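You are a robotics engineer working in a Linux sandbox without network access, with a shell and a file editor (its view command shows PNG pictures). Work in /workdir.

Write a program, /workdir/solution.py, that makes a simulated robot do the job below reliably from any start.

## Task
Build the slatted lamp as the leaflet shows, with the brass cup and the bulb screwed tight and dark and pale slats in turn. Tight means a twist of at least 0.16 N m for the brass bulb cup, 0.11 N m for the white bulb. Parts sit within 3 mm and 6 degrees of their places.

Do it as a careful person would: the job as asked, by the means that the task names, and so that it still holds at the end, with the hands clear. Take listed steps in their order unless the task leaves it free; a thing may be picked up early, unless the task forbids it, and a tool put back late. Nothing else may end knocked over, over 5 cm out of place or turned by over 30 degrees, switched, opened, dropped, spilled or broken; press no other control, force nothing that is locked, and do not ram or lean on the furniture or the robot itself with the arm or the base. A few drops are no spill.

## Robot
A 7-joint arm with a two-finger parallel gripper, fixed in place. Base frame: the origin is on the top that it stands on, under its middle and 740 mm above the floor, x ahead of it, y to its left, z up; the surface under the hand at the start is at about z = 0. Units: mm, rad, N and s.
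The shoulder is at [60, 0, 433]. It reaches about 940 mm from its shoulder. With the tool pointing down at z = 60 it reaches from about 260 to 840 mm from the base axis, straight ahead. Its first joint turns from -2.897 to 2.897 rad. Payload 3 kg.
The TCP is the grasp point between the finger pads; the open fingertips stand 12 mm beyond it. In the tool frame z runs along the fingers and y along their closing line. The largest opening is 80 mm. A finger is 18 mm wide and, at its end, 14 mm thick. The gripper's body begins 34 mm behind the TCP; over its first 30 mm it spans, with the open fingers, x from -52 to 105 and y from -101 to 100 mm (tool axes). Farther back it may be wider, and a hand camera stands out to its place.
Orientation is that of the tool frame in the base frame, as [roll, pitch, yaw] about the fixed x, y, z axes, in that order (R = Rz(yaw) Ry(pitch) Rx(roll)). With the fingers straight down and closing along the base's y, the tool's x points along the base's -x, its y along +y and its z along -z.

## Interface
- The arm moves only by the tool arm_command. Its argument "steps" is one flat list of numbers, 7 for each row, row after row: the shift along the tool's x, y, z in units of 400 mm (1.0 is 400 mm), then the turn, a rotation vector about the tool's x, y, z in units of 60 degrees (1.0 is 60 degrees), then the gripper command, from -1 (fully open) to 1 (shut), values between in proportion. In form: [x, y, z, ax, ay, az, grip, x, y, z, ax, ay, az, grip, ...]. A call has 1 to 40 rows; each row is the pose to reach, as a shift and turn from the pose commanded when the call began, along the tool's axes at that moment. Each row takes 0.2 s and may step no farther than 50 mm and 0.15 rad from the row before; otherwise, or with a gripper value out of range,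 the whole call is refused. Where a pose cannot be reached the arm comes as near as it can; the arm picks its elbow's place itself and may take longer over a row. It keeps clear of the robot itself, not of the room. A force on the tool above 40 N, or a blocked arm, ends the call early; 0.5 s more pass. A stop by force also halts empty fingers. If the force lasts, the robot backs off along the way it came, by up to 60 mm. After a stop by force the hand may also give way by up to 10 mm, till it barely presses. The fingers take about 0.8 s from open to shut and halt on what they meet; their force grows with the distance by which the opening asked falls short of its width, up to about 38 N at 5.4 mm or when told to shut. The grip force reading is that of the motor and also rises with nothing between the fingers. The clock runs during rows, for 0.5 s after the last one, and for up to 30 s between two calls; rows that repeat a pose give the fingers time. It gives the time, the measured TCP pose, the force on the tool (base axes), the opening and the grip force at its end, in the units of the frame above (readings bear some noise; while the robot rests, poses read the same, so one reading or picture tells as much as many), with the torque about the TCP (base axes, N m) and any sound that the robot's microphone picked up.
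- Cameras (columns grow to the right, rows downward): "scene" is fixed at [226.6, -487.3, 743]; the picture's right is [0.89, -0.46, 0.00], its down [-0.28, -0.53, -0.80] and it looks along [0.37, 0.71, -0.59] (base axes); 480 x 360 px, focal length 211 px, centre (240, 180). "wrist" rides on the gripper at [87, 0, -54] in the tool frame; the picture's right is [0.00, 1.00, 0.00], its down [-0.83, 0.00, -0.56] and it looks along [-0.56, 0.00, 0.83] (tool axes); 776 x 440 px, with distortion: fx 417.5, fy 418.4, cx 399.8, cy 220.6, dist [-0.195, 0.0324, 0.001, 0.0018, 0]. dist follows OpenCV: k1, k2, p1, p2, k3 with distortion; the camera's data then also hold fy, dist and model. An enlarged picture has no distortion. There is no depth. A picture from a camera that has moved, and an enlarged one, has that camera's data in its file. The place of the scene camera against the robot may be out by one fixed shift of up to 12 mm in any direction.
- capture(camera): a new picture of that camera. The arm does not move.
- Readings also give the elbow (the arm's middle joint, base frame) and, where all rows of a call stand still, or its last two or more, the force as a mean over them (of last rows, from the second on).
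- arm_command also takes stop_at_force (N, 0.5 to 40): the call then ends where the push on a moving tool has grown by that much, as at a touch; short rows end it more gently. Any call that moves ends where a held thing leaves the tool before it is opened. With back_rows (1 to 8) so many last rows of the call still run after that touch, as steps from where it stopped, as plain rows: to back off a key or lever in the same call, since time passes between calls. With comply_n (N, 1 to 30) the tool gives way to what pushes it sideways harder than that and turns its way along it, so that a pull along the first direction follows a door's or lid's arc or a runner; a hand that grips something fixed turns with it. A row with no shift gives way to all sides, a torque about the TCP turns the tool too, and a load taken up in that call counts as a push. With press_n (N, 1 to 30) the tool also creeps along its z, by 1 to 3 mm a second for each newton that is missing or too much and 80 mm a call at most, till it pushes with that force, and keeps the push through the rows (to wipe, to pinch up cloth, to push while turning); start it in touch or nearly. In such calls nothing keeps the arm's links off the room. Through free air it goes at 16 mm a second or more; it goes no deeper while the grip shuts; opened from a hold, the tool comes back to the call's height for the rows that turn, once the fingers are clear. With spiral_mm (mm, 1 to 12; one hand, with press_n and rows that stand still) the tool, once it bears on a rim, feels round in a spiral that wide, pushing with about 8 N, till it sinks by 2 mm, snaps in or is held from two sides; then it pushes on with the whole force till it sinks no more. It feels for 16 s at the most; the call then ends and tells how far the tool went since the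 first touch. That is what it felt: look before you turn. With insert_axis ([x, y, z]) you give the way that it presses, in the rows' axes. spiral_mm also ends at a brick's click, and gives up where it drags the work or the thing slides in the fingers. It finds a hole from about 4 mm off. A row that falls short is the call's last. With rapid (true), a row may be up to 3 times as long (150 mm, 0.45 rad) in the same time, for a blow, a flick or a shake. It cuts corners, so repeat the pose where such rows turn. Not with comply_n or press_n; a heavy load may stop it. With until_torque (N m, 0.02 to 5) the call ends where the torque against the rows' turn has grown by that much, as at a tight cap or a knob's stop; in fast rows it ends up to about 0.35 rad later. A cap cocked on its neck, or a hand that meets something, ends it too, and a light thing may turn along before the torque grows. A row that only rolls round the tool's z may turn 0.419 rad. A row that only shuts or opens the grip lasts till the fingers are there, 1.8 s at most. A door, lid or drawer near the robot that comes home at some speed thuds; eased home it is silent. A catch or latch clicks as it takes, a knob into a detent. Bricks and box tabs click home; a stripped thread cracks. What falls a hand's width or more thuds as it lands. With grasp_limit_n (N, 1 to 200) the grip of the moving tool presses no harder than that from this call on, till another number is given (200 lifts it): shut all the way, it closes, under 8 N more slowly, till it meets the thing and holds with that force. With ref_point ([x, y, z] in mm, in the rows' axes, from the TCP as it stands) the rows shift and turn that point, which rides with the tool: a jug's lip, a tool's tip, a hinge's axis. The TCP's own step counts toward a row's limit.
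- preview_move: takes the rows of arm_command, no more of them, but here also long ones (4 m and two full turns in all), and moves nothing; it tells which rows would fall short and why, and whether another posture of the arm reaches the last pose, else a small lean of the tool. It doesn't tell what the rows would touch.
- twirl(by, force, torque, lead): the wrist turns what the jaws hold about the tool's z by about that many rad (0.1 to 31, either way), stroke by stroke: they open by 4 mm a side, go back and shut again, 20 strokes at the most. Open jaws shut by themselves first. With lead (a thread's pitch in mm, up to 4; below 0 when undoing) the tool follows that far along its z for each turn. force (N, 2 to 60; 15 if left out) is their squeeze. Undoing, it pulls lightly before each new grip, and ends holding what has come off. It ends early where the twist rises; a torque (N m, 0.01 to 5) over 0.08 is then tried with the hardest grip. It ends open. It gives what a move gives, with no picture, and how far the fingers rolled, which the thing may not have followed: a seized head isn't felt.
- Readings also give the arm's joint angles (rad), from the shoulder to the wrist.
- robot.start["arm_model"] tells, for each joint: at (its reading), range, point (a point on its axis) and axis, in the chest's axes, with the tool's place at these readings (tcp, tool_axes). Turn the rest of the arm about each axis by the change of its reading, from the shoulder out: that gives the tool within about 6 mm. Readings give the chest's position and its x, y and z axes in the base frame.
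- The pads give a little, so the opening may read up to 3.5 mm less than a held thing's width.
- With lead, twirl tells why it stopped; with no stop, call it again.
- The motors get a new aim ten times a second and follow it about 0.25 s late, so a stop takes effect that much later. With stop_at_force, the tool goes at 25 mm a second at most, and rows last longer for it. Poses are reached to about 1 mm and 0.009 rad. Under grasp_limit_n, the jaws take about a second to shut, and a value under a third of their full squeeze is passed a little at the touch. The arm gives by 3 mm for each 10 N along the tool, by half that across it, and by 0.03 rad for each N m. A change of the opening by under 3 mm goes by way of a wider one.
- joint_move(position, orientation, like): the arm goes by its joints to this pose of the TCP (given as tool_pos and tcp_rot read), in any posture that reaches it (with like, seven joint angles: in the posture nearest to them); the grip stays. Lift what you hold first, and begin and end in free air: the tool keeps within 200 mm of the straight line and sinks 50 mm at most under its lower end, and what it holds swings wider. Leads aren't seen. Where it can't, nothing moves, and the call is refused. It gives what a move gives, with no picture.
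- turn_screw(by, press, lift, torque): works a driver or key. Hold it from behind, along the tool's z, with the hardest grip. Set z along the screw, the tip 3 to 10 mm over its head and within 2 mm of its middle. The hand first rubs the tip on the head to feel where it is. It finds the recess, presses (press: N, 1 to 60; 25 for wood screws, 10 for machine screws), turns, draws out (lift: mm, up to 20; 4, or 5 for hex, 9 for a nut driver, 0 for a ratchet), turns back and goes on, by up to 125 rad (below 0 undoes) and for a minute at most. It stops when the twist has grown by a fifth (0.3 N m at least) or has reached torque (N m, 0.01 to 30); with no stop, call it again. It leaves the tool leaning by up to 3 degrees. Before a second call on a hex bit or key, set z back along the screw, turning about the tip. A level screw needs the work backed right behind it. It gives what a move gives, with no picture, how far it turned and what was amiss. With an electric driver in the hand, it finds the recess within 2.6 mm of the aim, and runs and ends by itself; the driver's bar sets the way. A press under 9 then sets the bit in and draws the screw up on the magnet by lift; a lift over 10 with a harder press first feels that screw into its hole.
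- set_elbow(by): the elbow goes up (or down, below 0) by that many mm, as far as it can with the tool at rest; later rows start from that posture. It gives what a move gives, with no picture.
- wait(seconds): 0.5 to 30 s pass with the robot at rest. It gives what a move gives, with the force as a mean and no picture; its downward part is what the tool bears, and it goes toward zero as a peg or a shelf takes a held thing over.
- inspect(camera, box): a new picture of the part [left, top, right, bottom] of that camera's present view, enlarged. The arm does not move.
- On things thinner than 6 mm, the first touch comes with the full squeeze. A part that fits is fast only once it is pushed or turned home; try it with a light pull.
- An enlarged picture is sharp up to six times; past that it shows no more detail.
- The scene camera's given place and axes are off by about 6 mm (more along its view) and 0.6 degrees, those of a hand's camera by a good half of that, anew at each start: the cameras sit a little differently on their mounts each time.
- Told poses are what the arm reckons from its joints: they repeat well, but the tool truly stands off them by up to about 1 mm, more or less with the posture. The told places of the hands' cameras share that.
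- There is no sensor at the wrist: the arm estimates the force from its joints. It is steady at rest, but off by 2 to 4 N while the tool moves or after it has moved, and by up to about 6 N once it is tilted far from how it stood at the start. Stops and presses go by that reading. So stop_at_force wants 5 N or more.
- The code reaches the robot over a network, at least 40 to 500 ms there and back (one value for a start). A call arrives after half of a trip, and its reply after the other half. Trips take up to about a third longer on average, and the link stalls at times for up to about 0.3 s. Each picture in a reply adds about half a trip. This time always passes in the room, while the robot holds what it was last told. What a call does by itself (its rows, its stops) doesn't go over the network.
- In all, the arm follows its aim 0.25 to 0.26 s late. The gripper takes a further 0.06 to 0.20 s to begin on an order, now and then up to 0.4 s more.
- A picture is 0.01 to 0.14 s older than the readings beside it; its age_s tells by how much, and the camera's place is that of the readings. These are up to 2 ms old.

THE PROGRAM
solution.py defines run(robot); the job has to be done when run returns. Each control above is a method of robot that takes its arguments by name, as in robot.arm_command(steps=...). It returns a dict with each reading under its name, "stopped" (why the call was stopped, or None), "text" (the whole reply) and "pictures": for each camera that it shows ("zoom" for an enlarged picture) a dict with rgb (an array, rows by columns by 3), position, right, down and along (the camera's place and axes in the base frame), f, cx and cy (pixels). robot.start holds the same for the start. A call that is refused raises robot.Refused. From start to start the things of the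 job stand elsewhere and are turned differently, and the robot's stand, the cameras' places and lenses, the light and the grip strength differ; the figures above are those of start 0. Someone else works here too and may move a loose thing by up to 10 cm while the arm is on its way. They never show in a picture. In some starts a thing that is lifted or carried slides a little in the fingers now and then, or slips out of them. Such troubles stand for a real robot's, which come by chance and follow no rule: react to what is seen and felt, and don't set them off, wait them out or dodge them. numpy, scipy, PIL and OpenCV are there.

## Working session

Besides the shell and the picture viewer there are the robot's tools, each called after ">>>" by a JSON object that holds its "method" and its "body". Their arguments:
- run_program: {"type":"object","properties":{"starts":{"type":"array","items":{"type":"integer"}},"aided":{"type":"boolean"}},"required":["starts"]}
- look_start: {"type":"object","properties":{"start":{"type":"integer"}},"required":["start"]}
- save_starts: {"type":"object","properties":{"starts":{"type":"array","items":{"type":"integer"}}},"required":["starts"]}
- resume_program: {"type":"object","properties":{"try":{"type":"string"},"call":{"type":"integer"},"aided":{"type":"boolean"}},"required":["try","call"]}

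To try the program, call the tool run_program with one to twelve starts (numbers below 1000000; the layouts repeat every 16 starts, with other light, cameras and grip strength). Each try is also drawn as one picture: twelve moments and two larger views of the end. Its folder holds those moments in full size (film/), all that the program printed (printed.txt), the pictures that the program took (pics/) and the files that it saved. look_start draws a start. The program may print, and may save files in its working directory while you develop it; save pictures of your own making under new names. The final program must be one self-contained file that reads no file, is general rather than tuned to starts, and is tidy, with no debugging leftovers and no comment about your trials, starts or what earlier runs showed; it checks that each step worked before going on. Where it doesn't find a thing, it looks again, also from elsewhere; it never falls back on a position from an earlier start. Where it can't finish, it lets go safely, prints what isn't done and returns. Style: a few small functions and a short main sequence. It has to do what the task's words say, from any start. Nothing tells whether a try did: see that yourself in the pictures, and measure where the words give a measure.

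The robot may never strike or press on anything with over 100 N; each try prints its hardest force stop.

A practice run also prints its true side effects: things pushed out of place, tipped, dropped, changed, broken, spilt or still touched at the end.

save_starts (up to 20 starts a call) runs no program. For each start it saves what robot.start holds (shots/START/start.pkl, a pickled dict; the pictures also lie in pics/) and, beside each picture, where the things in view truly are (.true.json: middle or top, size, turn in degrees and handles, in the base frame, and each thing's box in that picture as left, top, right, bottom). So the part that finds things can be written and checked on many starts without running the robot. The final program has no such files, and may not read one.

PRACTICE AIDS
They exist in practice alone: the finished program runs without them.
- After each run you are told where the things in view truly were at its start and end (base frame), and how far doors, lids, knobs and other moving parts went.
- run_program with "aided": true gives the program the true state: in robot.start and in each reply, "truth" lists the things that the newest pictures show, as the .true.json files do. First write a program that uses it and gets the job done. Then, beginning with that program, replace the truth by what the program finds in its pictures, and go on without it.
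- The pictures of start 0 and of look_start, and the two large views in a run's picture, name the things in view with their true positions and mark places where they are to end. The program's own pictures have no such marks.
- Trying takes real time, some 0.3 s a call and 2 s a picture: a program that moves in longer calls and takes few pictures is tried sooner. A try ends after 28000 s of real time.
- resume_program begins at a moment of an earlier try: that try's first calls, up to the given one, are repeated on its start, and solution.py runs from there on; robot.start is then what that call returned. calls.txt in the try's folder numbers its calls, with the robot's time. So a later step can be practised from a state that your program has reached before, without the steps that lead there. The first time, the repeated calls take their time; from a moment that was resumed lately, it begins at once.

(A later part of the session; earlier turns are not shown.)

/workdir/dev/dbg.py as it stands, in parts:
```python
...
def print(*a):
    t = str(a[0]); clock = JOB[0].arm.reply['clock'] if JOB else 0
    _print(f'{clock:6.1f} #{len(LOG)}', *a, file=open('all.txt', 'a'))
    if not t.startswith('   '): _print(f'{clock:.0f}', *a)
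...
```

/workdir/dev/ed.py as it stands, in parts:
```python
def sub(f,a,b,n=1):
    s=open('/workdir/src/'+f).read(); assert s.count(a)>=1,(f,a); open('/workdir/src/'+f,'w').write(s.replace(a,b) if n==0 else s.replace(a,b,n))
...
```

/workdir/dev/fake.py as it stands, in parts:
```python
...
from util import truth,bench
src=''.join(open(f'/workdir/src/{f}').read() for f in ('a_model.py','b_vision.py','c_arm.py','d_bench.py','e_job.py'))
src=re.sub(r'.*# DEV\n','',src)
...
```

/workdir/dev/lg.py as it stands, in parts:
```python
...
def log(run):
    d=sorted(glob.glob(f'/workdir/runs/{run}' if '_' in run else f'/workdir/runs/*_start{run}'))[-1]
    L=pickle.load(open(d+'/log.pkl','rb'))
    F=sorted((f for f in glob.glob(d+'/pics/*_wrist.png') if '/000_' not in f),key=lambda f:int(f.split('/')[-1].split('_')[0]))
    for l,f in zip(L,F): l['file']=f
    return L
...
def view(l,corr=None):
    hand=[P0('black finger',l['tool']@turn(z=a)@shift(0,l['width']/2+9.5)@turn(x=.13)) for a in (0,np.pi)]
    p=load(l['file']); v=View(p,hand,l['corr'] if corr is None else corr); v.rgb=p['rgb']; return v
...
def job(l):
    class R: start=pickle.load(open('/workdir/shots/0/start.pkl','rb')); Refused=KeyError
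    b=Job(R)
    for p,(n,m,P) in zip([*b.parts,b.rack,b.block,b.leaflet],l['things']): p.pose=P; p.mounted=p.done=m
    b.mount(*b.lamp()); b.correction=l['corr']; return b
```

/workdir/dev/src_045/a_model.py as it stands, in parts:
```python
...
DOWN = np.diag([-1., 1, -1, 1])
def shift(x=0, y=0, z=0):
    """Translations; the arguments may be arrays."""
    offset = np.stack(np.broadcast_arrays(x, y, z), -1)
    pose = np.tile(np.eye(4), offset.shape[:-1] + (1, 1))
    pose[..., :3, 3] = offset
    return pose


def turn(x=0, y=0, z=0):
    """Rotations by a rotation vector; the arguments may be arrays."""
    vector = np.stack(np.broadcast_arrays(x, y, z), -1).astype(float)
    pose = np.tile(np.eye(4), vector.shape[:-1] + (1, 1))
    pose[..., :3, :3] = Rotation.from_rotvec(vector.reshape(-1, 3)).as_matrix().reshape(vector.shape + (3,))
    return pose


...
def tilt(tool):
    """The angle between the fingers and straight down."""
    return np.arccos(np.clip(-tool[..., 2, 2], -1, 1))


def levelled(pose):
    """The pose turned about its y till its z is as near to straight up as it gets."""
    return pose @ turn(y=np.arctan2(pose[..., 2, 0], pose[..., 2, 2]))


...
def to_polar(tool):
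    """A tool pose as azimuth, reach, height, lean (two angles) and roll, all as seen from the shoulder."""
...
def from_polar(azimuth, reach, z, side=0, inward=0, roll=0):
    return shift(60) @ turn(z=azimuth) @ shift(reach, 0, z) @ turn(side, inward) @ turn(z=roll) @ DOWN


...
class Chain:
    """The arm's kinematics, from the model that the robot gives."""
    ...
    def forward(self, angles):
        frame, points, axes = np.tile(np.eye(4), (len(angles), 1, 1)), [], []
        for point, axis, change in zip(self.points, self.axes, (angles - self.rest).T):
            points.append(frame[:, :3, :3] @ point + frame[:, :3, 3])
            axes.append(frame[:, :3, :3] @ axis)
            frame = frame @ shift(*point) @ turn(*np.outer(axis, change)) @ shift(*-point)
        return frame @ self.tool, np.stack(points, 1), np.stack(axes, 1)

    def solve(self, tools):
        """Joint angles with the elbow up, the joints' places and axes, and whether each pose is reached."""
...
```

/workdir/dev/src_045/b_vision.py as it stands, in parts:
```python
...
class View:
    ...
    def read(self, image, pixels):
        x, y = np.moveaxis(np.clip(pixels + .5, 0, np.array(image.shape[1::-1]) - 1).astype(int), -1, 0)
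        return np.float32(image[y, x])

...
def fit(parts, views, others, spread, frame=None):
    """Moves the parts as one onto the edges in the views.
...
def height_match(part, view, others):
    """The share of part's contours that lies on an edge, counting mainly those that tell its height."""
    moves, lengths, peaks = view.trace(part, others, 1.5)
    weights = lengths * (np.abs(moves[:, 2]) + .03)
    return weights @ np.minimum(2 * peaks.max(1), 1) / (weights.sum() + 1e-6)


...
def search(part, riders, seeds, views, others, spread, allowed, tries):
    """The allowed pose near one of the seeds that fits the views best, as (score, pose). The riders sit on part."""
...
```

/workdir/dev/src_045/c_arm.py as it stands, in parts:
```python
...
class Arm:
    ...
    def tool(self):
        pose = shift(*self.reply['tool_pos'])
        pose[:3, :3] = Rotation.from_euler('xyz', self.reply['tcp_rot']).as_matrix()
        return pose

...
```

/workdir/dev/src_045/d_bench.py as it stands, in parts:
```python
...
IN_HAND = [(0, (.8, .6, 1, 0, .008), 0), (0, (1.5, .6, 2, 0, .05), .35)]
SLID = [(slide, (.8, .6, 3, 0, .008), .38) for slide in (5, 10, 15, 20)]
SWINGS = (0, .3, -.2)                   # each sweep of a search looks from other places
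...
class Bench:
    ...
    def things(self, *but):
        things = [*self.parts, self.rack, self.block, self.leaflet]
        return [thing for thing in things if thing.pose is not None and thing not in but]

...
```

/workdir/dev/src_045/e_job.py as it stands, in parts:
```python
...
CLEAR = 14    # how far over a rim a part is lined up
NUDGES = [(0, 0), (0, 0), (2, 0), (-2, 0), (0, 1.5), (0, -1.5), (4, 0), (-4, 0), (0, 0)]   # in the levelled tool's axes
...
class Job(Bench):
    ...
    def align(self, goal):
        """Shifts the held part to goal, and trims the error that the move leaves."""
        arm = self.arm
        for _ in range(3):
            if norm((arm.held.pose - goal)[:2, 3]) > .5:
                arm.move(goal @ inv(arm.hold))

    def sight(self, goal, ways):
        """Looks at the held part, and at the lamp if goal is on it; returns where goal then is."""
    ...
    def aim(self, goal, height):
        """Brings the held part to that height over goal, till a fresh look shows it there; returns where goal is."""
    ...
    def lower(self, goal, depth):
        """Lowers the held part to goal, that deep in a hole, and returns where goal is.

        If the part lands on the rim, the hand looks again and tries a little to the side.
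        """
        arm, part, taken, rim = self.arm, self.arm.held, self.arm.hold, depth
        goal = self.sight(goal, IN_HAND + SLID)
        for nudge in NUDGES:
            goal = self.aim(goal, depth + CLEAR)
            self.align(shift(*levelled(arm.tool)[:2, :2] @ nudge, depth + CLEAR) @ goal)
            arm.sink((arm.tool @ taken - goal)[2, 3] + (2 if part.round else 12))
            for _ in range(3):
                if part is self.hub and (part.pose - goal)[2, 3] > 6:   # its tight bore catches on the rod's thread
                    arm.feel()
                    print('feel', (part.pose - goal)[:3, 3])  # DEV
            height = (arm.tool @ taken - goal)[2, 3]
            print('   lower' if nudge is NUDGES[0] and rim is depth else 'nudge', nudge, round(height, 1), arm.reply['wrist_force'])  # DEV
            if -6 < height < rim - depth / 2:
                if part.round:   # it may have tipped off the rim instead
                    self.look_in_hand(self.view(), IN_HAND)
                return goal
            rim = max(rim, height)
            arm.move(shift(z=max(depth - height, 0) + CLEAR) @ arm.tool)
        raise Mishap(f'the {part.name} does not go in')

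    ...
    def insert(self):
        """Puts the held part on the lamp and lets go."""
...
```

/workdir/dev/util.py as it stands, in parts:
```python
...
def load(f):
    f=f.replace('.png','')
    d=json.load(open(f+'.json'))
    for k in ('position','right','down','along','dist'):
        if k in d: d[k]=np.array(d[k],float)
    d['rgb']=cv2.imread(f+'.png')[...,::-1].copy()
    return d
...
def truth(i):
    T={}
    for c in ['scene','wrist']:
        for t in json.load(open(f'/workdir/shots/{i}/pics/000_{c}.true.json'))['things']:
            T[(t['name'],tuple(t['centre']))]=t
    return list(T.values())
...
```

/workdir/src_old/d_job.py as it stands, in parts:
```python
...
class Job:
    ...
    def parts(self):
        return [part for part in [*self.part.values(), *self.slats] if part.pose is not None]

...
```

View /workdir/dev/a.png

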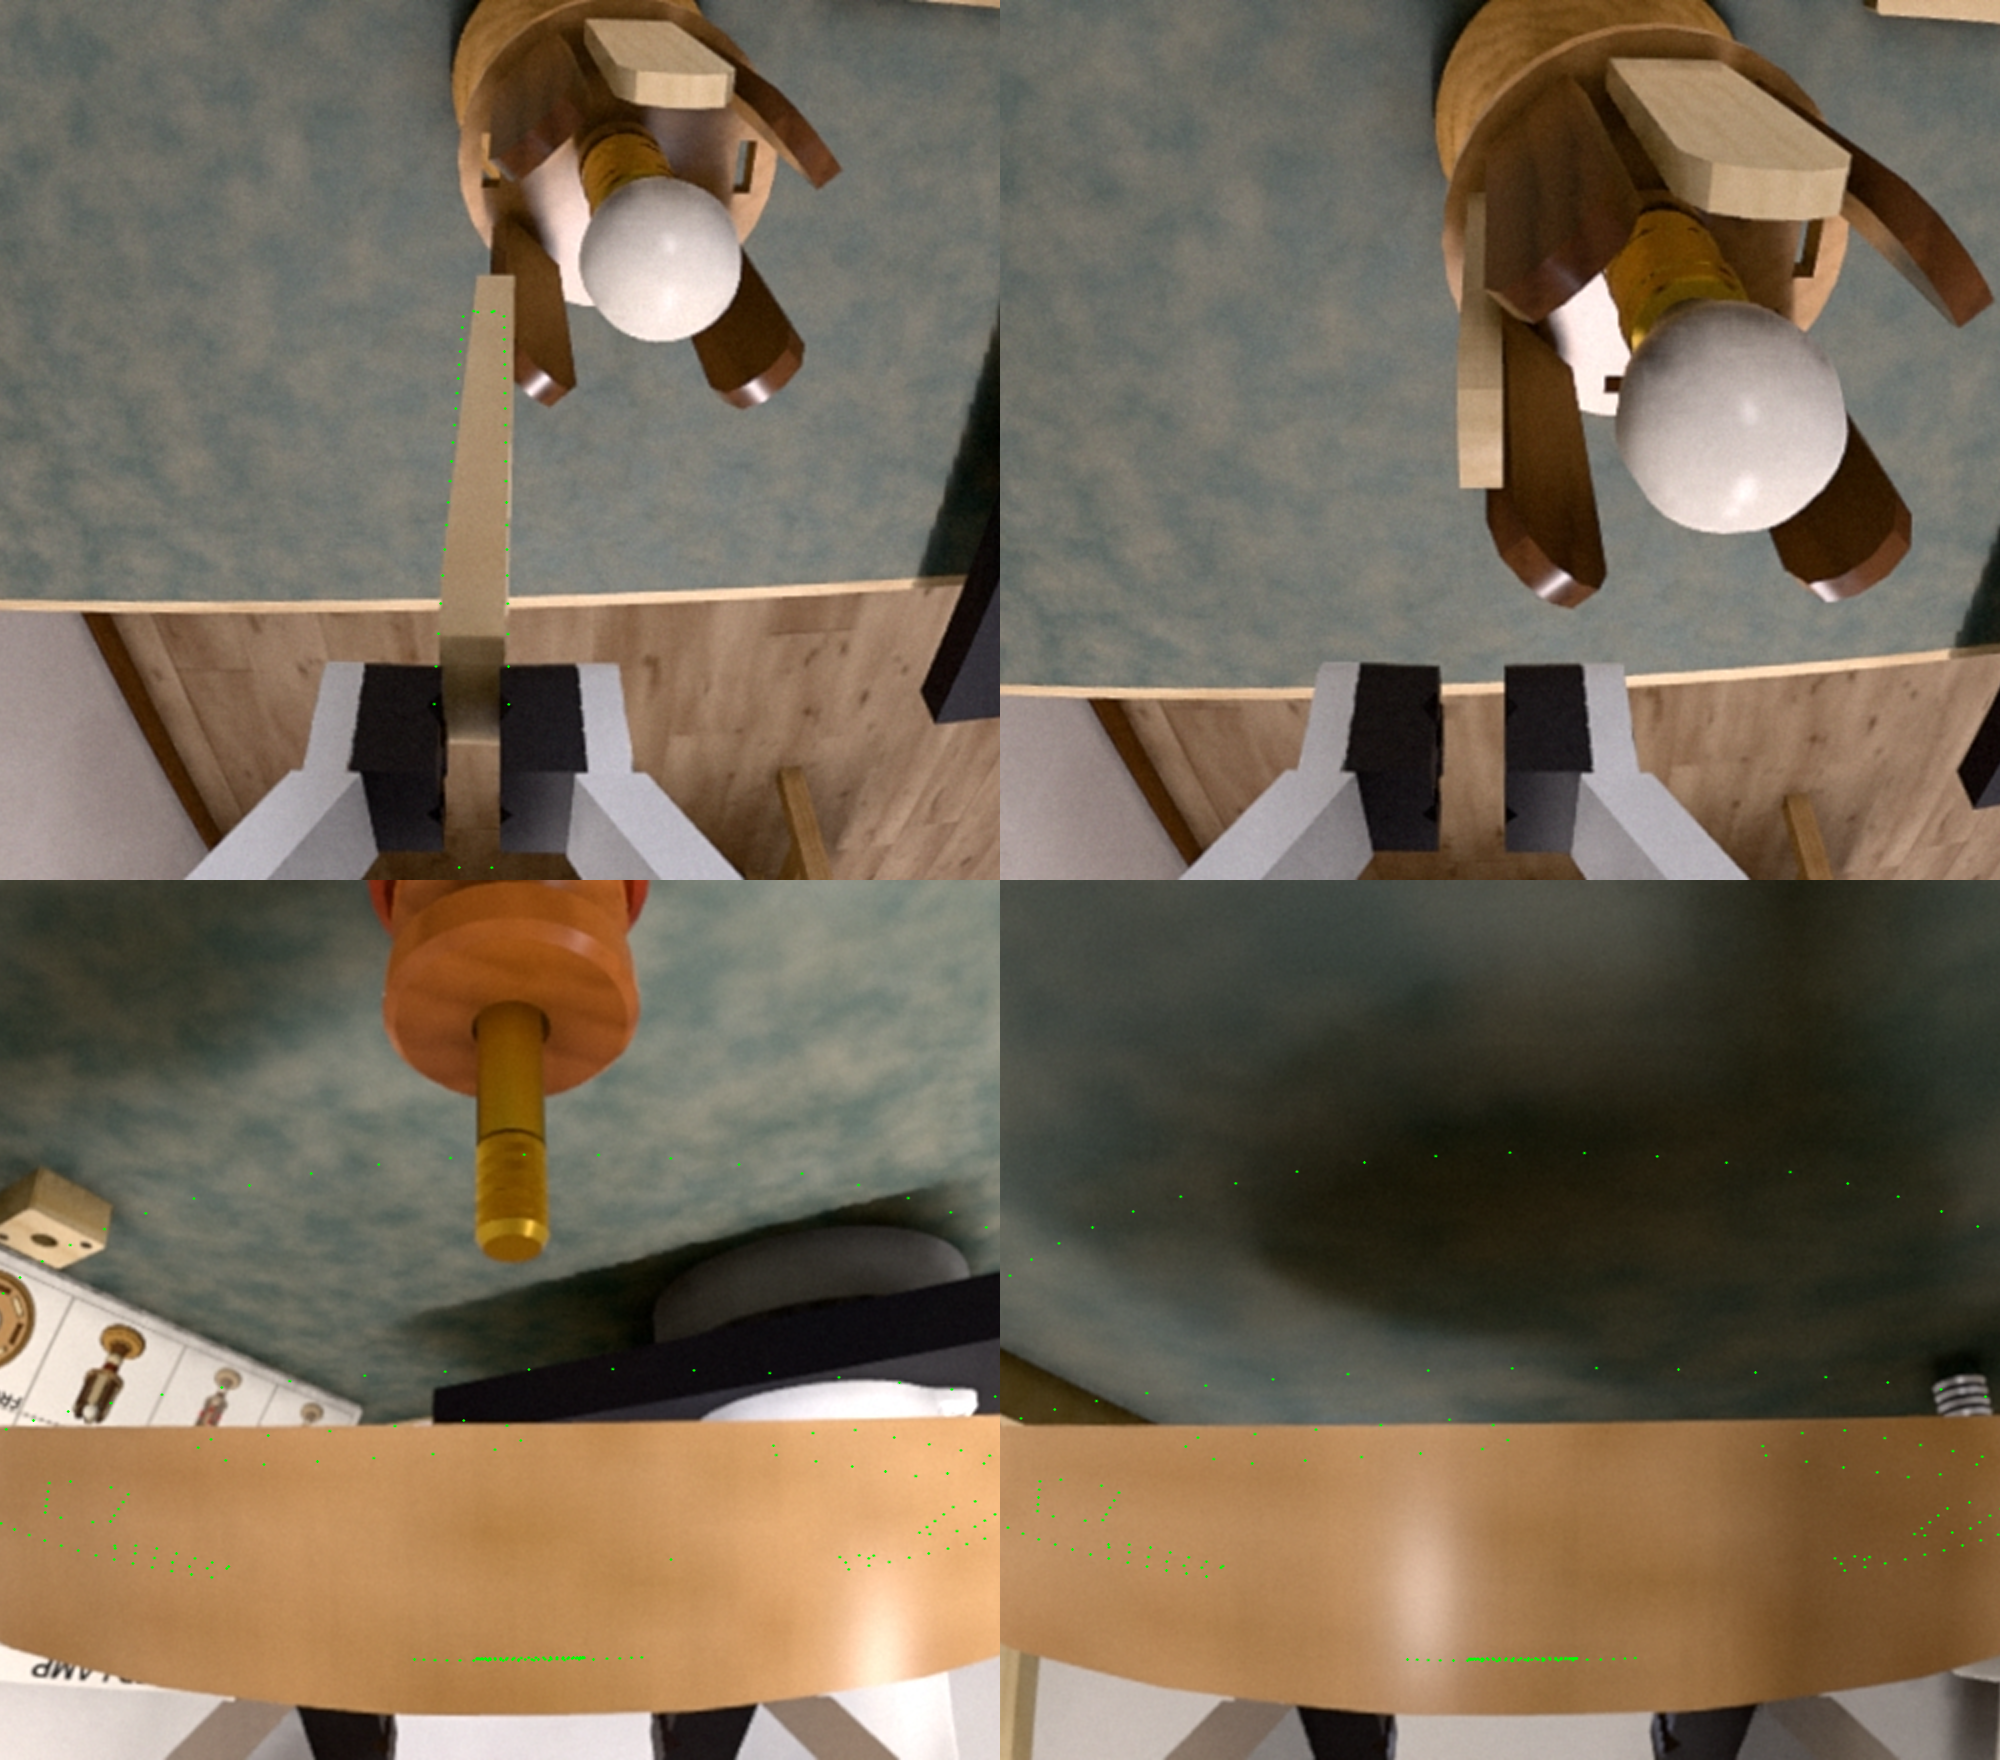

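```bash
cd /workdir && for s in 260 263 268; do grep -A42 "slid walnut" runs/045_start$s/all.txt | grep -v "lamp\|base\|stop" | awk '/pick/{exit} {print}' | cut -c1-140; echo; done; grep -h "hand.* slat\|slid.* slat" runs/045*/all.txt | python3 -c "
import sys,re,numpy as np
A=[eval(re.search(r'\[[-\d., ]+\]',l)[0]) for l in sys.stdin]
F=np.array([a for a in A if len(a)==6]); print(len(F)); print(F[np.argsort(F[:,0])][:16]); G=np.array([a for a in A if len(a)==2]); print(np.sort(G[:,0])[:30])"
```

```text
 648.1 #64 slid walnut slat [0.28, -0.14, 0.46, 0.52, 0.49, 0.3] [  3.    1.6 -11. ] [ 0.8  0.7 -0. ]
 650.3 #65    hand walnut slat [0.92, 0.48] [0.6 0.1 0.3] [0.2 0.1 0. ]
 650.3 #65    aim [-1.   1.1 26.8]
 652.0 #66    hand walnut slat [0.92, 0.56] [ 0.1  0.1 -0.2] [ 0.  0. -0.]
 652.0 #66    aim [ 0.4 -0.4 26. ]
 657.4 #66    lower (0, 0) 10.7 [-0.3, 0.7, 1.0]
 659.1 #67    hand walnut slat [0.99, 0.64] [ 0.3 -0.4  0.4] [-0. -0. -0.]
 659.1 #67    aim [ 1.   0.  25.7]
 664.2 #67    lower (0, 0) 10.8 [2.1, 0.6, 0.3]
 666.0 #68    hand walnut slat [0.91, 0.6] [0.2 0.2 0.2] [0. 0. 0.]
 666.0 #68    aim [-0.  -0.8 25.6]
 669.6 #68 nudge (2, 0) 22.0 [1.2, 0.9, 0.8]
 671.4 #69    hand walnut slat [0.85, 0.5] [-0.1 -0.1  0.2] [-0. -0.  0.]
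 671.4 #69    aim [ 0.4 -0.1 25.8]
 675.9 #69 nudge (-2, 0) 10.6 [0.7, 1.1, 1.7]
 678.1 #70    seat walnut slat 0.93 [-0.1 -0.1 -0.3]
 690.7 #71    look maple slat 0.94 [ 0.2  1.5 -0. ]

 579.8 #61 slid walnut slat [0.26, 0.0, -0.14, 0.5, 0.51, 0.57] [  1.5  -0.4 -17.8] [-0.1 -0.4  0. ]
 581.4 #62    hand walnut slat [0.91, 0.5] [ 0.7  0.3 -0. ] [-0.1 -0.3 -0. ]
 581.4 #62    aim [ 0.6 -0.3 26.2]
 584.9 #62    lower (0, 0) 25.0 [-0.1, -1.8, 0.5]
 586.4 #63    hand walnut slat [0.89, 0.5] [0.  0.3 0.3] [-0. -0.  0.]
 586.4 #63    aim [-0.6  0.4 26.8]
 591.3 #63 nudge (0, 0) 25.0 [0.2, 1.1, 0.3]
 592.9 #64    hand walnut slat [0.92, 0.46] [-0.1  0.1  0.2] [-0. -0.  0.]
 592.9 #64    aim [ 0.1 -0.  25.7]
 598.4 #64 nudge (2, 0) 14.1 [-0.2, 0.7, 0.3]
 600.4 #65    seat walnut slat 0.96 [-0.1  0.1  0.5]
 607.9 #66    look walnut slat 0.99 [-0.4 -0.1 -0. ]

 699.3 #65 slid walnut slat [0.33, 0.46, 0.3, 0.56, 0.61, 0.13] [  1.6   0.6 -18.5] [ 0.  -0.4 -0. ]
 701.4 #66    hand walnut slat [0.96, 0.65] [ 0.1 -0.5 -0.6] [-0.   0.1  0. ]
 701.4 #66    aim [ 1.5  1.1 26.3]
 703.0 #67    hand walnut slat [0.94, 0.63] [ 0.1 -0.3 -0.7] [-0.   0.1  0. ]
 703.0 #67    aim [ 0.2  0.2 26.2]
 706.6 #67    lower (0, 0) 19.5 [-0.3, -1.2, 0.2]
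 708.4 #68    hand walnut slat [1.0, 0.59] [ 0.2 -0.3 -0.4] [-0.   0.1  0. ]
 708.4 #68    aim [ 0.9 -0.1 25.9]
 714.7 #68 nudge (0, 0) 19.2 [0.9, -0.8, 0.4]
 716.5 #69    hand walnut slat [1.0, 0.65] [-0.7 -0.6 -0.2] [-0.   0.3 -0. ]
 716.5 #69    aim [-0.5 -1.1 25.5]
 720.2 #69 nudge (2, 0) 30.6 [-0.2, 0.1, 0.2]
 722.0 #70    hand walnut slat [1.0, 0.65] [-1.1 -0.6 -0.2] [-0.1  0.4 -0. ]
 722.0 #70    aim [-0.8 -0.4 26.9]
 725.6 #70 nudge (-2, 0) 30.5 [0.9, -0.6, -0.4]
 727.4 #71    hand walnut slat [1.0, 0.65] [-3.1 -0.6  0.4] [-0.2  1.1 -0. ]
 727.4 #71    aim [-0.8  0.1 27.3]
 733.1 #71 nudge (0, 1.5) 30.5 [0.3, -0.1, 0.9]
 734.9 #72    hand walnut slat [0.83, 0.65] [-0.5 -0.1 -0.1] [-0.   0.3 -0. ]
 734.9 #72    aim [ 2.9  0.4 25.5]
 736.5 #73    hand walnut slat [0.85, 0.65] [-0.7 -0.4 -0.2] [-0.   0.4  0. ]
 736.5 #73    aim [ 0.4  0.1 25.4]

91
[[ 0.26  0.   -0.14  0.5   0.51  0.57]
 [ 0.28 -0.14  0.46  0.52  0.49  0.3 ]
 [ 0.33  0.46  0.3   0.56  0.61  0.13]
 [ 0.45  0.14  0.08  0.21  0.14  0.11]
 [ 0.71  0.4   0.46  0.42  0.05  0.06]
 [ 0.74  0.39  0.52  0.52  0.52  0.26]
 [ 0.77  0.43  0.39  0.24 -0.15 -0.  ]
 [ 0.79  0.44  0.46  0.28 -0.12 -0.12]
 [ 0.81  0.41  0.62  0.    0.08  0.25]
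 [ 0.86  0.51  0.4   0.51  0.51  0.11]
 [ 0.93  0.59  0.55 -0.03  0.26  0.05]
 [ 0.94  0.59  0.56  0.19  0.06  0.16]
 [ 0.95  0.57  0.58  0.44  0.44  0.03]
 [ 0.95  0.61  0.42  0.33  0.03 -0.02]
 [ 0.97  0.62  0.6  -0.06  0.2   0.2 ]
 [ 0.97  0.65  0.62  0.28  0.48 -0.08]]
[0.49 0.53 0.53 0.54 0.6  0.61 0.61 0.63 0.64 0.66 0.67 0.67 0.67 0.69
 0.71 0.72 0.73 0.76 0.79 0.8  0.82 0.82 0.82 0.83 0.85 0.85 0.85 0.89
 0.91 0.91]
```

```bash
cd /workdir && cat > dev/slid.py <<'E'
exec(open('/workdir/dev/lg.py').read())
_print=print; print=lambda *a,**k:None
def trial(b,l,v,slide,spread):
    part=b.parts[l['held']]; part.pose=shift(z=-slide)@l['tool']@l['hold']; o=b.things(part)
    m=fit([part],[v],o,(*spread,0),levelled(l['tool']))[0]; d=(part.pose-l['tool']@l['hold'])[:3,3]@levelled(l['tool'])[:3,:3]
    return min(height_match(part,v,o),m+.1),d
if __name__=='__main__':
  for run,n in (('045_start260',63),('045_start261',78),('045_start263',60),('045_start268',64)):
    l=log(run)[n]; b=job(l); v=view(l); _print(run)
    for spread in ((.8,.6,3,0,.008),(.8,.6,3,.012,.008),(.5,.6,3,.012,.015),(.4,.4,3,.012,.004)):
        _print('  ',spread,'  '.join('%.2f %s'%(s,d.round(1)) for s,d in (trial(b,l,v,s,spread) for s in (5,10,15,20,25))))
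E
python3 dev/slid.py
```

```text
045_start260
   (0.8, 0.6, 3, 0, 0.008) 0.84 [-0.6  1.6 -5.1]  0.90 [  3.    1.6 -11. ]  0.87 [  3.8   1.6 -12.5]  0.68 [  0.2   1.7 -21.5]  0.65 [  0.1   1.7 -21.6]
   (0.8, 0.6, 3, 0.012, 0.008) 0.92 [-0.4  2.3 -5.5]  0.75 [  0.2   2.5 -11.7]  0.42 [  0.6   2.5 -12.7]  0.50 [  0.4   2.7 -18.6]  0.72 [ -0.2   2.6 -21.8]
   (0.5, 0.6, 3, 0.012, 0.015) 0.92 [-0.3  2.3 -5.5]  0.76 [ -1.7   2.6 -11.3]  0.63 [  4.3   2.5 -13.2]  0.71 [ -0.3   2.7 -21.7]  0.71 [ -0.4   2.7 -21.7]
   (0.4, 0.4, 3, 0.012, 0.004) 0.92 [-0.3  2.3 -5.5]  0.76 [  0.1   2.5 -11.7]  0.41 [  0.3   2.4 -12.5]  0.47 [  0.1   2.7 -18.5]  0.71 [  0.2   2.7 -23.4]
045_start261
   (0.8, 0.6, 3, 0, 0.008) 0.46 [ 0.5  0.2 -5.6]  0.59 [ 0.   0.2 -7.9]  0.52 [ -0.3   0.6 -18.1]  0.49 [  0.7   0.4 -19.5]  0.48 [  0.8   0.6 -19.7]
   (0.8, 0.6, 3, 0.012, 0.008) 0.78 [-1.3  2.5 -8.5]  0.55 [-1.7  2.5 -7.5]  0.98 [  0.2   2.8 -17.9]  0.98 [  0.3   2.7 -17.9]  0.81 [ -0.9   3.2 -27.8]
   (0.5, 0.6, 3, 0.012, 0.015) 0.49 [-1.7  2.5 -5.1]  0.55 [-2.   2.5 -7.8]  0.98 [  0.2   2.8 -18. ]  0.97 [  1.1   2.7 -19.3]  0.58 [ -1.    3.  -26.3]
   (0.4, 0.4, 3, 0.012, 0.004) 0.51 [-0.5  2.4 -5.3]  0.54 [ -0.4   2.5 -10.4]  0.98 [  0.2   2.8 -18.1]  0.97 [  0.5   2.6 -19.4]  0.58 [ -0.2   2.9 -21.3]
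045_start263
   (0.8, 0.6, 3, 0, 0.008) 0.24 [ 0.8 -0.4 -4. ]  0.88 [ -0.9  -0.4 -12.8]  0.89 [ -0.1  -0.4 -14.6]  0.95 [  1.5  -0.4 -17.8]  0.42 [  0.5  -0.4 -22.8]
   (0.8, 0.6, 3, 0.012, 0.008) 0.46 [ 0.3  0.3 -5.7]  1.00 [ -1.1   0.4 -12.8]  0.99 [ -0.    0.4 -14.7]  0.68 [  1.7   0.4 -18. ]  0.68 [  1.7   0.3 -17.9]
   (0.5, 0.6, 3, 0.012, 0.015) 0.44 [-0.1  0.3 -4.8]  1.00 [ -1.    0.4 -13. ]  0.99 [ -0.1   0.4 -14.6]  0.68 [  0.6   0.3 -15.9]  0.68 [  1.6   0.4 -17.7]
   (0.4, 0.4, 3, 0.012, 0.004) 0.46 [ 0.1  0.3 -5.4]  1.00 [ -1.    0.4 -12.8]  1.00 [ -0.    0.4 -14.6]  1.00 [ -0.1   0.3 -14.6]  0.51 [  0.2   0.4 -23.1]
045_start268
   (0.8, 0.6, 3, 0, 0.008) 0.68 [-0.5  0.6 -5.3]  0.94 [-3.5  0.5 -7.7]  0.99 [  1.6   0.6 -18.5]  0.51 [ -0.6   0.6 -20.7]  0.97 [  3.7   0.7 -22.3]
   (0.8, 0.6, 3, 0.012, 0.008) 0.80 [ 0.5  1.3 -8.7]  0.54 [ -0.9   1.3 -13.2]  1.00 [  2.    1.4 -18.4]  1.00 [  3.5   1.5 -21.7]  1.00 [  3.7   1.5 -21.8]
   (0.5, 0.6, 3, 0.012, 0.015) 0.45 [ 0.4  1.2 -4.7]  1.00 [  1.9   1.4 -18.1]  1.00 [  2.    1.3 -18.2]  1.00 [  3.6   1.5 -21.2]  1.00 [  3.5   1.5 -21.3]
   (0.4, 0.4, 3, 0.012, 0.004) 0.64 [ -0.9   1.3 -12.8]  0.97 [-2.4  1.2 -8.9]  0.48 [  0.    1.4 -14.8]  0.87 [  1.3   1.4 -19.9]  0.87 [  0.2   1.4 -20.6]
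```

```bash
cd /workdir && cat > /tmp/st2.py <<'E'
import glob,re,numpy as np
n=0
for f in sorted(glob.glob('runs/03[1-9]_*/all.txt')+glob.glob('runs/04*/all.txt')):
    L=open(f).read().split('\n')
    for i,l in enumerate(L):
        m=re.search(r'(pick|rough) (\w+ \w+) True (reach \d+ tilt \d+).* q \[(.*)\]',l)
        if m:
            n+=1; q=np.array(m[4].split(),float)
            if abs(q[4])>1.3 or abs(q[2])>1.3:
                nxt=[x for x in L[i+1:i+4] if 'stop' in x and 'touch' not in x or 'way' in x]
                print(f[5:17],l[:7],m[2],m[3],q,nxt[0][12:150] if nxt else '')
print(n)
E
python3 /tmp/st2.py; grep -h "stopped on its way\|unwind" runs/03[1-9]*/all.txt runs/04*/all.txt | wc -l;  grep "unwind" runs/03[1-9]*/all.txt runs/04*/all.txt | cut -c1-150
```

```text
031_start204  323.9  birch hub reach 193 tilt 24 [ 1.3  0.7 -0.4  2.7  1.4  0.5 -1. ] 
031_start208  400.2  brass cup reach 436 tilt 31 [ 0.2  0.8 -0.3  2.3  1.6  0.7 -2.9] 
031_start209  704.5  walnut slat reach 194 tilt 32 [-1.2 -0.4  2.4  3.   0.   0.4 -0.5] 
031_start209  814.7  maple slat reach 251 tilt 8 [-1.1 -0.7  2.2  2.9  1.6  0.5 -2. ] 
031_start211  856.7  maple slat reach 282 tilt 0 [-0.7  0.3  0.1  2.8  1.5 -0.1 -2.8] 
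031_start211  939.1  maple slat reach 239 tilt 16 [-0.9  0.3  0.6  2.8  2.3  0.1 -0.3] 
031_start213  224.0  red disc reach 305 tilt 0 [ 1.6 -0.8 -2.7  2.5 -2.   0.3  0.2] 
031_start213  294.8  cherry spool reach 737 tilt 0 [ 2.4 -1.4 -2.4  1.1 -0.9  0.9  0.5] 
031_start213  328.3  birch hub reach 844 tilt 32 [ 2.4 -1.7 -2.4  0.6 -1.1  0.5  0.3] 
031_start213  366.7  brass cup reach 465 tilt 0 [ 1.4 -0.8 -2.6  2.3 -1.2  0.4  0.3] 
031_start213  491.3  white bulb reach 590 tilt 8 [ 1.9 -1.  -2.5  1.8 -1.   0.8  0. ] 
031_start213  613.5  walnut slat reach 400 tilt 0 [ 1.3 -0.5 -2.7  2.6 -1.   0.2 -0.5] 
031_start213  643.7  walnut slat reach 384 tilt 0 [ 1.  -0.5 -2.6  2.6 -1.2  0.3 -0.5] 
031_start213  673.2  walnut slat reach 364 tilt 0 [ 1.5 -0.4 -2.7  2.7 -1.1  0.2 -0.2] 
031_start213  699.0  walnut slat reach 306 tilt 0 [-1.1  0.4 -0.1  2.8  1.4  0.1 -2.6] 
031_start216  647.7  walnut slat reach 237 tilt 16 [-2.2 -1.1  2.1  2.9  1.6  1.  -1.8] 
031_start218  809.9  walnut slat reach 256 tilt 8 [-0.9 -0.9  2.1  2.9  1.7  0.7 -1.9] here is no way to bring the walnut slat to its place
031_start218  876.9  walnut slat reach 255 tilt 8 [-1.4 -0.4  2.5  2.9  1.4  0.2 -1.9] here is no way to bring the walnut slat to its place
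031_start222  813.5  maple slat reach 287 tilt 0 [-0.9  0.3  0.1  2.8  1.5 -0.  -2.3] 
035_start223  639.8  walnut slat reach 357 tilt 8 [-0.4  0.4 -0.2  2.6  1.5  0.1 -2.1] 
035_start223  755.9  maple slat reach 286 tilt 0 [-1.   0.3  0.1  2.8  1.4 -0.1 -2.2] 
035_start225  651.2  walnut slat reach 194 tilt 32 [-0.9 -0.5  2.3  3.   0.6  0.5 -0.9] 
035_start225  720.0  maple slat reach 287 tilt 0 [ 0.7  0.3  0.1  2.8 -1.5  0.   0.7] 
035_start227  173.7  red disc reach 223 tilt 16 [ 0.8  0.7 -0.1  2.7  1.8  0.4 -0.6] 
035_start237  571.5  walnut slat reach 323 tilt 8 [-0.3  0.4 -0.3  2.7  1.7  0.2 -2.4] 
035_start237  600.3  walnut slat reach 255 tilt 8 [-2.9 -0.9  2.1  2.9  1.8  0.7 -2.4] 
035_start237  663.8  maple slat reach 290 tilt 0 [-1.5  0.3  0.1  2.8 -1.5  0.   0.1] 
035_start237  693.3  maple slat reach 266 tilt 8 [-1.5  0.3  0.   2.9 -1.5  0.2 -0. ] 
035_start237  718.2  maple slat reach 381 tilt 16 [-1.3  0.4  0.4  2.6  1.5  0.1 -2.5] 
036_start201  171.4  maple ball reach 294 tilt 0 [ 0.9  0.7  0.2  2.5 -2.1  0.1 -0.9] 
036_start201  352.6  birch hub reach 291 tilt 0 [ 0.8  0.8  0.6  2.6 -2.   0.5 -1.5] 
036_start230  768.8  maple slat reach 297 tilt 0 [ 0.2  0.3 -0.   2.8  1.4  0.  -2. ] 
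036_start234  889.5  walnut slat reach 257 tilt 8 [-1.5 -0.4  2.5  2.9  1.4  0.2 -1.9] 
036_start234  961.5  walnut slat reach 256 tilt 8 [ 2.1  0.7 -1.   2.9  1.6  0.5 -2. ] here is no way to bring the walnut slat to its place
036_start234  989.7  walnut slat reach 293 tilt 1 [ 2.   0.6 -0.8  2.8  1.7  0.4 -2. ] 
036_start238  843.7  maple slat reach 286 tilt 1 [-1.1  0.4  0.3  2.8  1.5 -0.1 -2.3] 
036_start239  617.6  walnut slat reach 356 tilt 8 [-0.2  0.4 -0.4  2.6  1.6  0.2 -2.2] 
036_start239  738.3  maple slat reach 286 tilt 0 [-0.8  0.3  0.   2.8  1.5 -0.  -2.3] 
036_start241  717.6  walnut slat reach 194 tilt 32 [-1.2 -0.4  2.3  3.   0.   0.4 -0.5] 
036_start241  827.0  maple slat reach 251 tilt 8 [-1.1 -0.7  2.2  2.9  1.6  0.5 -2. ] 
036_start243  753.7  maple slat reach 284 tilt 0 [-0.8  0.4  0.3  2.8  1.4 -0.1 -2.7] 
036_start243  791.9  maple slat reach 239 tilt 16 [-2.  -0.6  2.3  2.9  1.3  0.3 -1.7] 
036_start243  832.3  maple slat reach 218 tilt 24 [-1.5 -1.2  2.2  2.9  1.6  0.9 -1.9] 
042_start245  321.5  red disc reach 241 tilt 16 [-0.9  0.7 -0.1  2.6 -2.1  0.2  0.6] 
042_start247 1094.7  walnut slat reach 502 tilt 32 [-2.1  0.9  0.3  2.1  1.7  0.3 -2.8] 
042_start247 1172.4  walnut slat reach 293 tilt 15 [-1.4  0.7  0.3  2.6 -1.4  0.4  0.3] 
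042_start248 1050.5  walnut slat reach 238 tilt 16 [-2.7 -0.6  2.3  2.9  1.3  0.4 -1.7] 
042_start249  224.4  maple ball reach 294 tilt 0 [ 0.9  0.7  0.2  2.5 -2.1  0.1 -1. ] 
042_start249 1632.6  walnut slat reach 515 tilt 33 [ 0.8  0.8 -0.   2.1 -2.1  0.4 -0.2] stop stopped in row 1: the held thing left the tool; the commanded pose is  None False [371.1, 178.6, 60.6] tilt 22 [0.1, -1.7, -1.0] [0.6
042_start249 1787.9  walnut slat reach 370 tilt 24 [-0.3  0.8  0.5  2.5 -2.   0.7 -0.3] 
042_start250 1333.0  maple slat reach 493 tilt 32 [ 1.   0.8 -0.1  2.1  2.2  0.5 -2.7] 
042_start253  741.7  walnut slat reach 323 tilt 8 [-0.5  0.4 -0.2  2.7  1.7  0.2 -2.4] 
045_start260  217.8  cherry spool reach 361 tilt 0 [ 0.7  0.7 -0.1  2.4  1.6  0.  -0.6] 
045_start261  755.1  walnut slat reach 305 tilt 0 [-1.1  0.4 -0.1  2.8  1.4  0.  -2.5] 
045_start263  200.2  cherry spool reach 373 tilt 1 [-0.1  0.8 -0.2  2.4  1.6  0.2 -0.4] 
045_start264  775.3  walnut slat reach 238 tilt 16 [-1.6  0.3  0.5  2.8  2.4  0.1 -3.4]   stop None None True [178.6, -203.7, 172.9] tilt 18 [-1.1, -0.7, -0.4] [-2.187, 0.63, 1.103, 2.583, 2.506, -0.571, -3.649]
045_start264 1129.9  maple slat reach 407 tilt 16 [-1.3  0.6  0.7  2.4  2.1 -0.2 -2.9] 
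045_start265  153.2  maple ball reach 294 tilt 0 [ 0.8  0.7  0.3  2.5 -2.1  0.2 -1.1] 
045_start269  624.1  walnut slat reach 323 tilt 8 [-0.4  0.4 -0.3  2.7  1.7  0.2 -2.3] 
045_start269  656.9  walnut slat reach 256 tilt 16 [-1.   0.3 -0.4  2.9  1.7  0.4  0.1] 
045_start269  753.0  maple slat reach 381 tilt 16 [-0.3  0.4 -0.5  2.6  1.7  0.4 -2.5] 
045_start269  792.8  maple slat reach 266 tilt 8 [-1.4  0.3  0.3  2.8  1.9  0.  -3. ] 
045_start270  591.9  walnut slat reach 266 tilt 16 [-0.8  0.3 -0.4  2.8  1.8  0.4  0.2] 
858
27
runs/036_start230/all.txt: 727.8 #69 unwind True [0.915, -0.606, 0.024, 2.599, 0.016, 1.152, -0.014]
runs/036_start238/all.txt:  99.5 #13 unwind True [-0.339, -0.606, -0.012, 2.599, -0.009, 1.148, 0.01]
runs/042_start247/all.txt:1242.0 #106 unwind True [0.12, -0.604, 0.003, 2.599, 0.003, 1.148, -0.007]
runs/042_start254/all.txt: 101.0 #13 unwind True [-0.325, -0.606, -0.019, 2.602, -0.009, 1.143, 0.003]
```

```bash
cd /workdir && cat > /tmp/st3.py <<'E'
import glob,re,numpy as np,sys
sys.path.insert(0,'dev')
from util import truth
T={i:truth(i) for i in range(16)}
n=0
for f in sorted(glob.glob('runs/03[1-9]_*/all.txt')+glob.glob('runs/04*/all.txt')):
    s=int(f.split('start')[1].split('/')[0]); L=open(f).read().split('\n'); n+=1
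    for i,l in enumerate(L):
        m=re.search(r'the (\w+) (\w+) is not where it was',l)
        if m and m[2]!='slat':
            if any('DROP '+m[1]+' '+m[2] in x or m[2]+' has left' in x for x in L[:i]): continue
            k=[re.search(r'locate '+m[1]+' '+m[2]+r' ([\d.]+) \(array\(\[(.*?)\]',x) for x in L[i:]]; k=[x for x in k if x and float(x[1])>.06]
            if not k: print(f[5:17],l); continue
            p=np.array(k[0][2].split(','),float)[:2]; t=[t for t in T[s%16] if t['name'].split()[-1]==m[2]][0]['centre'][:2]
            print(f[5:17],s%16,l[:7],m[2],'r %.0f -> %.0f'%(np.hypot(t[0]-60,t[1]),np.hypot(p[0]-60,p[1])),(p-t).round(),round(np.linalg.norm(p-t)))
print(n)
for i in range(16): print(i,[(t['name'].split()[-1],round(np.hypot(t['centre'][0]-60,t['centre'][1]))) for t in T[i] if np.hypot(t['centre'][0]-60,t['centre'][1])>740 and 'slat' not in t['name']])
E
python3 /tmp/st3.py
```

```text
031_start211 3  201.3  disc r 222 -> 258 [-4. 64.] 64
031_start213 5  250.6  spool r 656 -> 738 [ 79. -22.] 82
031_start218 10  482.1  foot r 369 -> 367 [-10.  -3.] 11
035_start201 9  249.4  spool r 118 -> 154 [ 2. 52.] 52
035_start201 9  308.2  spool r 118 -> 154 [ 1. 52.] 52
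035_start208 0  253.8  hub r 824 -> 894 [80. 16.] 82
035_start226 2  248.8  hub r 685 -> 759 [82. 40.] 92
035_start230 6  413.4  bulb r 767 -> 800 [ 2. 40.] 41
035_start231 7  182.6  spool r 374 -> 413 [76. 48.] 90
035_start234 10  141.6  foot r 369 -> 418 [-53.  43.] 69
035_start236 12  106.2  foot r 545 -> 491 [-58.  -1.] 58
035_start236  343.4 #42 the oak foot is not where it was
036_start201 9  253.8  spool r 118 -> 111 [ 13. -74.] 75
036_start234 10  155.7  ball r 498 -> 484 [ 47. -52.] 70
036_start238 14  141.3  ball r 708 -> 739 [57. 52.] 77
036_start242 2  387.6  bulb r 429 -> 488 [85. 28.] 90
036_start243 3  134.0  foot r 369 -> 427 [ 87. -19.] 89
042_start245 5  477.9  hub r 843 -> 933 [99.  6.] 99
042_start247 7  144.1  ball r 681 -> 673 [57. 72.] 92
042_start248 8  200.8  bulb r 486 -> 634 [  44. -249.] 253
042_start255 15  493.0  bulb r 554 -> 550 [ -5. -11.] 12
045_start262 6  148.3  ball r 588 -> 642 [38. 42.] 56
045_start264 8  140.3  cone r 616 -> 525 [-92.  14.] 93
045_start268 12  265.1  hub r 193 -> 135 [-45. -45.] 63
045_start271 15  185.9  disc r 831 -> 913 [ 70. -45.] 83
64
0 [('cone', 820), ('hub', 824)]
1 [('spool', 810), ('hub', 790)]
2 []
3 [('hub', 750)]
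4 []
5 [('hub', 843)]
6 [('hub', 782), ('bulb', 767)]
7 []
8 [('spool', 759), ('hub', 792), ('cup', 800)]
9 []
10 [('hub', 824)]
11 [('cup', 803)]
12 []
13 []
14 [('hub', 768)]
15 [('disc', 831), ('hub', 809)]
```

```bash
cd /workdir && cat > /tmp/e4.py <<'E'
exec(open('dev/ed.py').read())
sub('d_bench.py',"SLID = [(slide, (.8, .6, 3, 0, .008), .38)","SLID = [(slide, (.6, .6, 3, .012, .008), .45)")
sub('e_job.py',"""        arm, part, taken, rim = self.arm, self.arm.held, self.arm.hold, depth
        goal = self.sight(goal, IN_HAND + SLID)
        for nudge in NUDGES:
            goal = self.aim(goal, depth + CLEAR)
            self.align(shift(*levelled(arm.tool)[:2, :2] @ nudge, depth + CLEAR) @ goal)
""","""        arm, part, taken, rim = self.arm, self.arm.held, self.arm.hold, depth
        goal, over = self.sight(goal, IN_HAND + SLID), depth + (CLEAR if part.round else 2 * CLEAR)
        for nudge in NUDGES:
            goal = self.aim(goal, over)
            self.align(shift(*levelled(arm.tool)[:2, :2] @ nudge, over) @ goal)
""")
sub('e_job.py',"if -6 < height < rim - depth / 2:","if height > -6 and (height < rim - depth / 2 or (part.pose - goal)[2, 3] < 3):")
E
python3 /tmp/e4.py; ls dev; grep -l "resume\|log.pkl" dev/*.py; ls runs | tail -30 | tr '\n' ' '; for r in 045_start271 042_start245 035_start208; do echo $r; grep -m3 "out of reach" runs/$r/all.txt; done
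```

```text
a.png
aid.py
b.png
base.py
box.py
build.sh
cal.pkl
cal.py
cov.py
dbg.py
drop.py
drop2.py
ed.py
f0.png
f1.png
fake.py
fal.py
hold.py
hold2.py
kin.py
leaf.py
lg.py
mc.py
mont.py
par.sh
prof.py
prof_old.pkl
r256.py
r256b.py
s.png
sheet.py
slid.py
src_036
src_043
src_045
srch.py
srch2.py
surv.py
t.py
t10.py
t2.py
t3.py
t4.py
t5.py
t6.py
t7.py
t8.py
t9.py
util.py
vz.py
w.png
dev/aid.py
dev/dbg.py
dev/lg.py
dev/srch2.py
040_start238 041_start240 042_start244 042_start245 042_start246 042_start247 042_start248 042_start249 042_start250 042_start251 042_start252 042_start253 042_start254 042_start255 043_start256 043_start257 043_start258 043_start259 045_start260 045_start261 045_start262 045_start263 045_start264 045_start265 045_start266 045_start267 045_start268 045_start269 045_start270 045_start271 045_start271
 205.3 #28 the red disc is out of reach
 254.9 #32 the red disc is out of reach
 296.4 #36 the red disc is out of reach
042_start245
 495.1 #58 the birch hub is out of reach
 537.7 #62 the birch hub is out of reach
 579.9 #66 the birch hub is out of reach
035_start208
 273.1 #36 the birch hub is out of reach
 319.5 #40 the birch hub is out of reach
 359.1 #44 the birch hub is out of reach
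```

```bash
cd /workdir && cat > /tmp/q6.py <<'E'
exec(open('/workdir/dev/lg.py').read())
ch=Chain(pickle.load(open('/workdir/shots/0/start.pkl','rb')))
print(ch.points,ch.tool[:3,3])
R=np.arange(850,960,4)
for t in (15,25,35,40):
  out=[]
  for lean in (0,8,16,24,32,40,48):
    g=shift(60+R,0,12)@turn(y=-np.radians(t))@shift(9.4,0,-1)
    tools=g@shift(z=102)@turn(y=-np.radians(lean))@DOWN
    a,_,_,ok=ch.solve(tools); out.append((lean,round(np.degrees(tilt(tools[0]))),int(R[ok].max()) if ok.any() else 0))
  print(t,out)
# joint-linear way out of the flipped wrist
for q0 in ([-2.187,0.63,1.103,2.583,2.506,-0.571,-3.649],[-2.,.5,1.05,2.6,2.3,-.3,-3.4]):
  T=ch.forward(np.array([q0]))[0][0]; g=from_polar(np.clip(to_polar(T)[0],-1,1),360,450); q1=ch.solve(g[None])[0][0]
  P=ch.forward(np.linspace(q0,q1,9))[0]; print(np.column_stack([P[:,:3,3],np.degrees(tilt(P))]).round())
E
python3 /tmp/q6.py
```

```text
[[ 60.1   0.  433. ]
 [ 60.1   0.  433. ]
 [ 81.9  14.2 748. ]
 [149.6  60.8 741.2]
 [407.3 238.7 504.1]
 [407.3 238.7 504.1]
 [479.7 288.8 397.1]] [479.7 288.8 297.1]
15 [(0, 15, 858), (8, 23, 878), (16, 31, 890), (24, 39, 898), (32, 47, 902), (40, 55, 898), (48, 63, 886)]
25 [(0, 25, 898), (8, 33, 910), (16, 41, 918), (24, 49, 918), (32, 57, 910), (40, 65, 894), (48, 73, 0)]
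35 [(0, 35, 926), (8, 43, 930), (16, 51, 930), (24, 59, 918), (32, 67, 902), (40, 75, 0), (48, 83, 0)]
40 [(0, 40, 934), (8, 48, 938), (16, 56, 930), (24, 64, 914), (32, 72, 0), (40, 80, 0), (48, 88, 0)]
[[ 179. -204.  173.   18.]
 [ 171. -288.  155.    6.]
 [ 191. -363.  174.   17.]
 [ 233. -411.  219.   26.]
 [ 280. -422.  273.   30.]
 [ 313. -403.  326.   28.]
 [ 321. -367.  373.   22.]
 [ 301. -330.  413.   12.]
 [ 255. -303.  450.    0.]]
[[ 227. -250.  156.   12.]
 [ 238. -318.  164.   18.]
 [ 266. -368.  197.   26.]
 [ 300. -391.  242.   30.]
 [ 329. -389.  290.   31.]
 [ 342. -369.  336.   27.]
 [ 335. -342.  378.   20.]
 [ 306. -317.  415.   11.]
 [ 260. -300.  450.    0.]]
```

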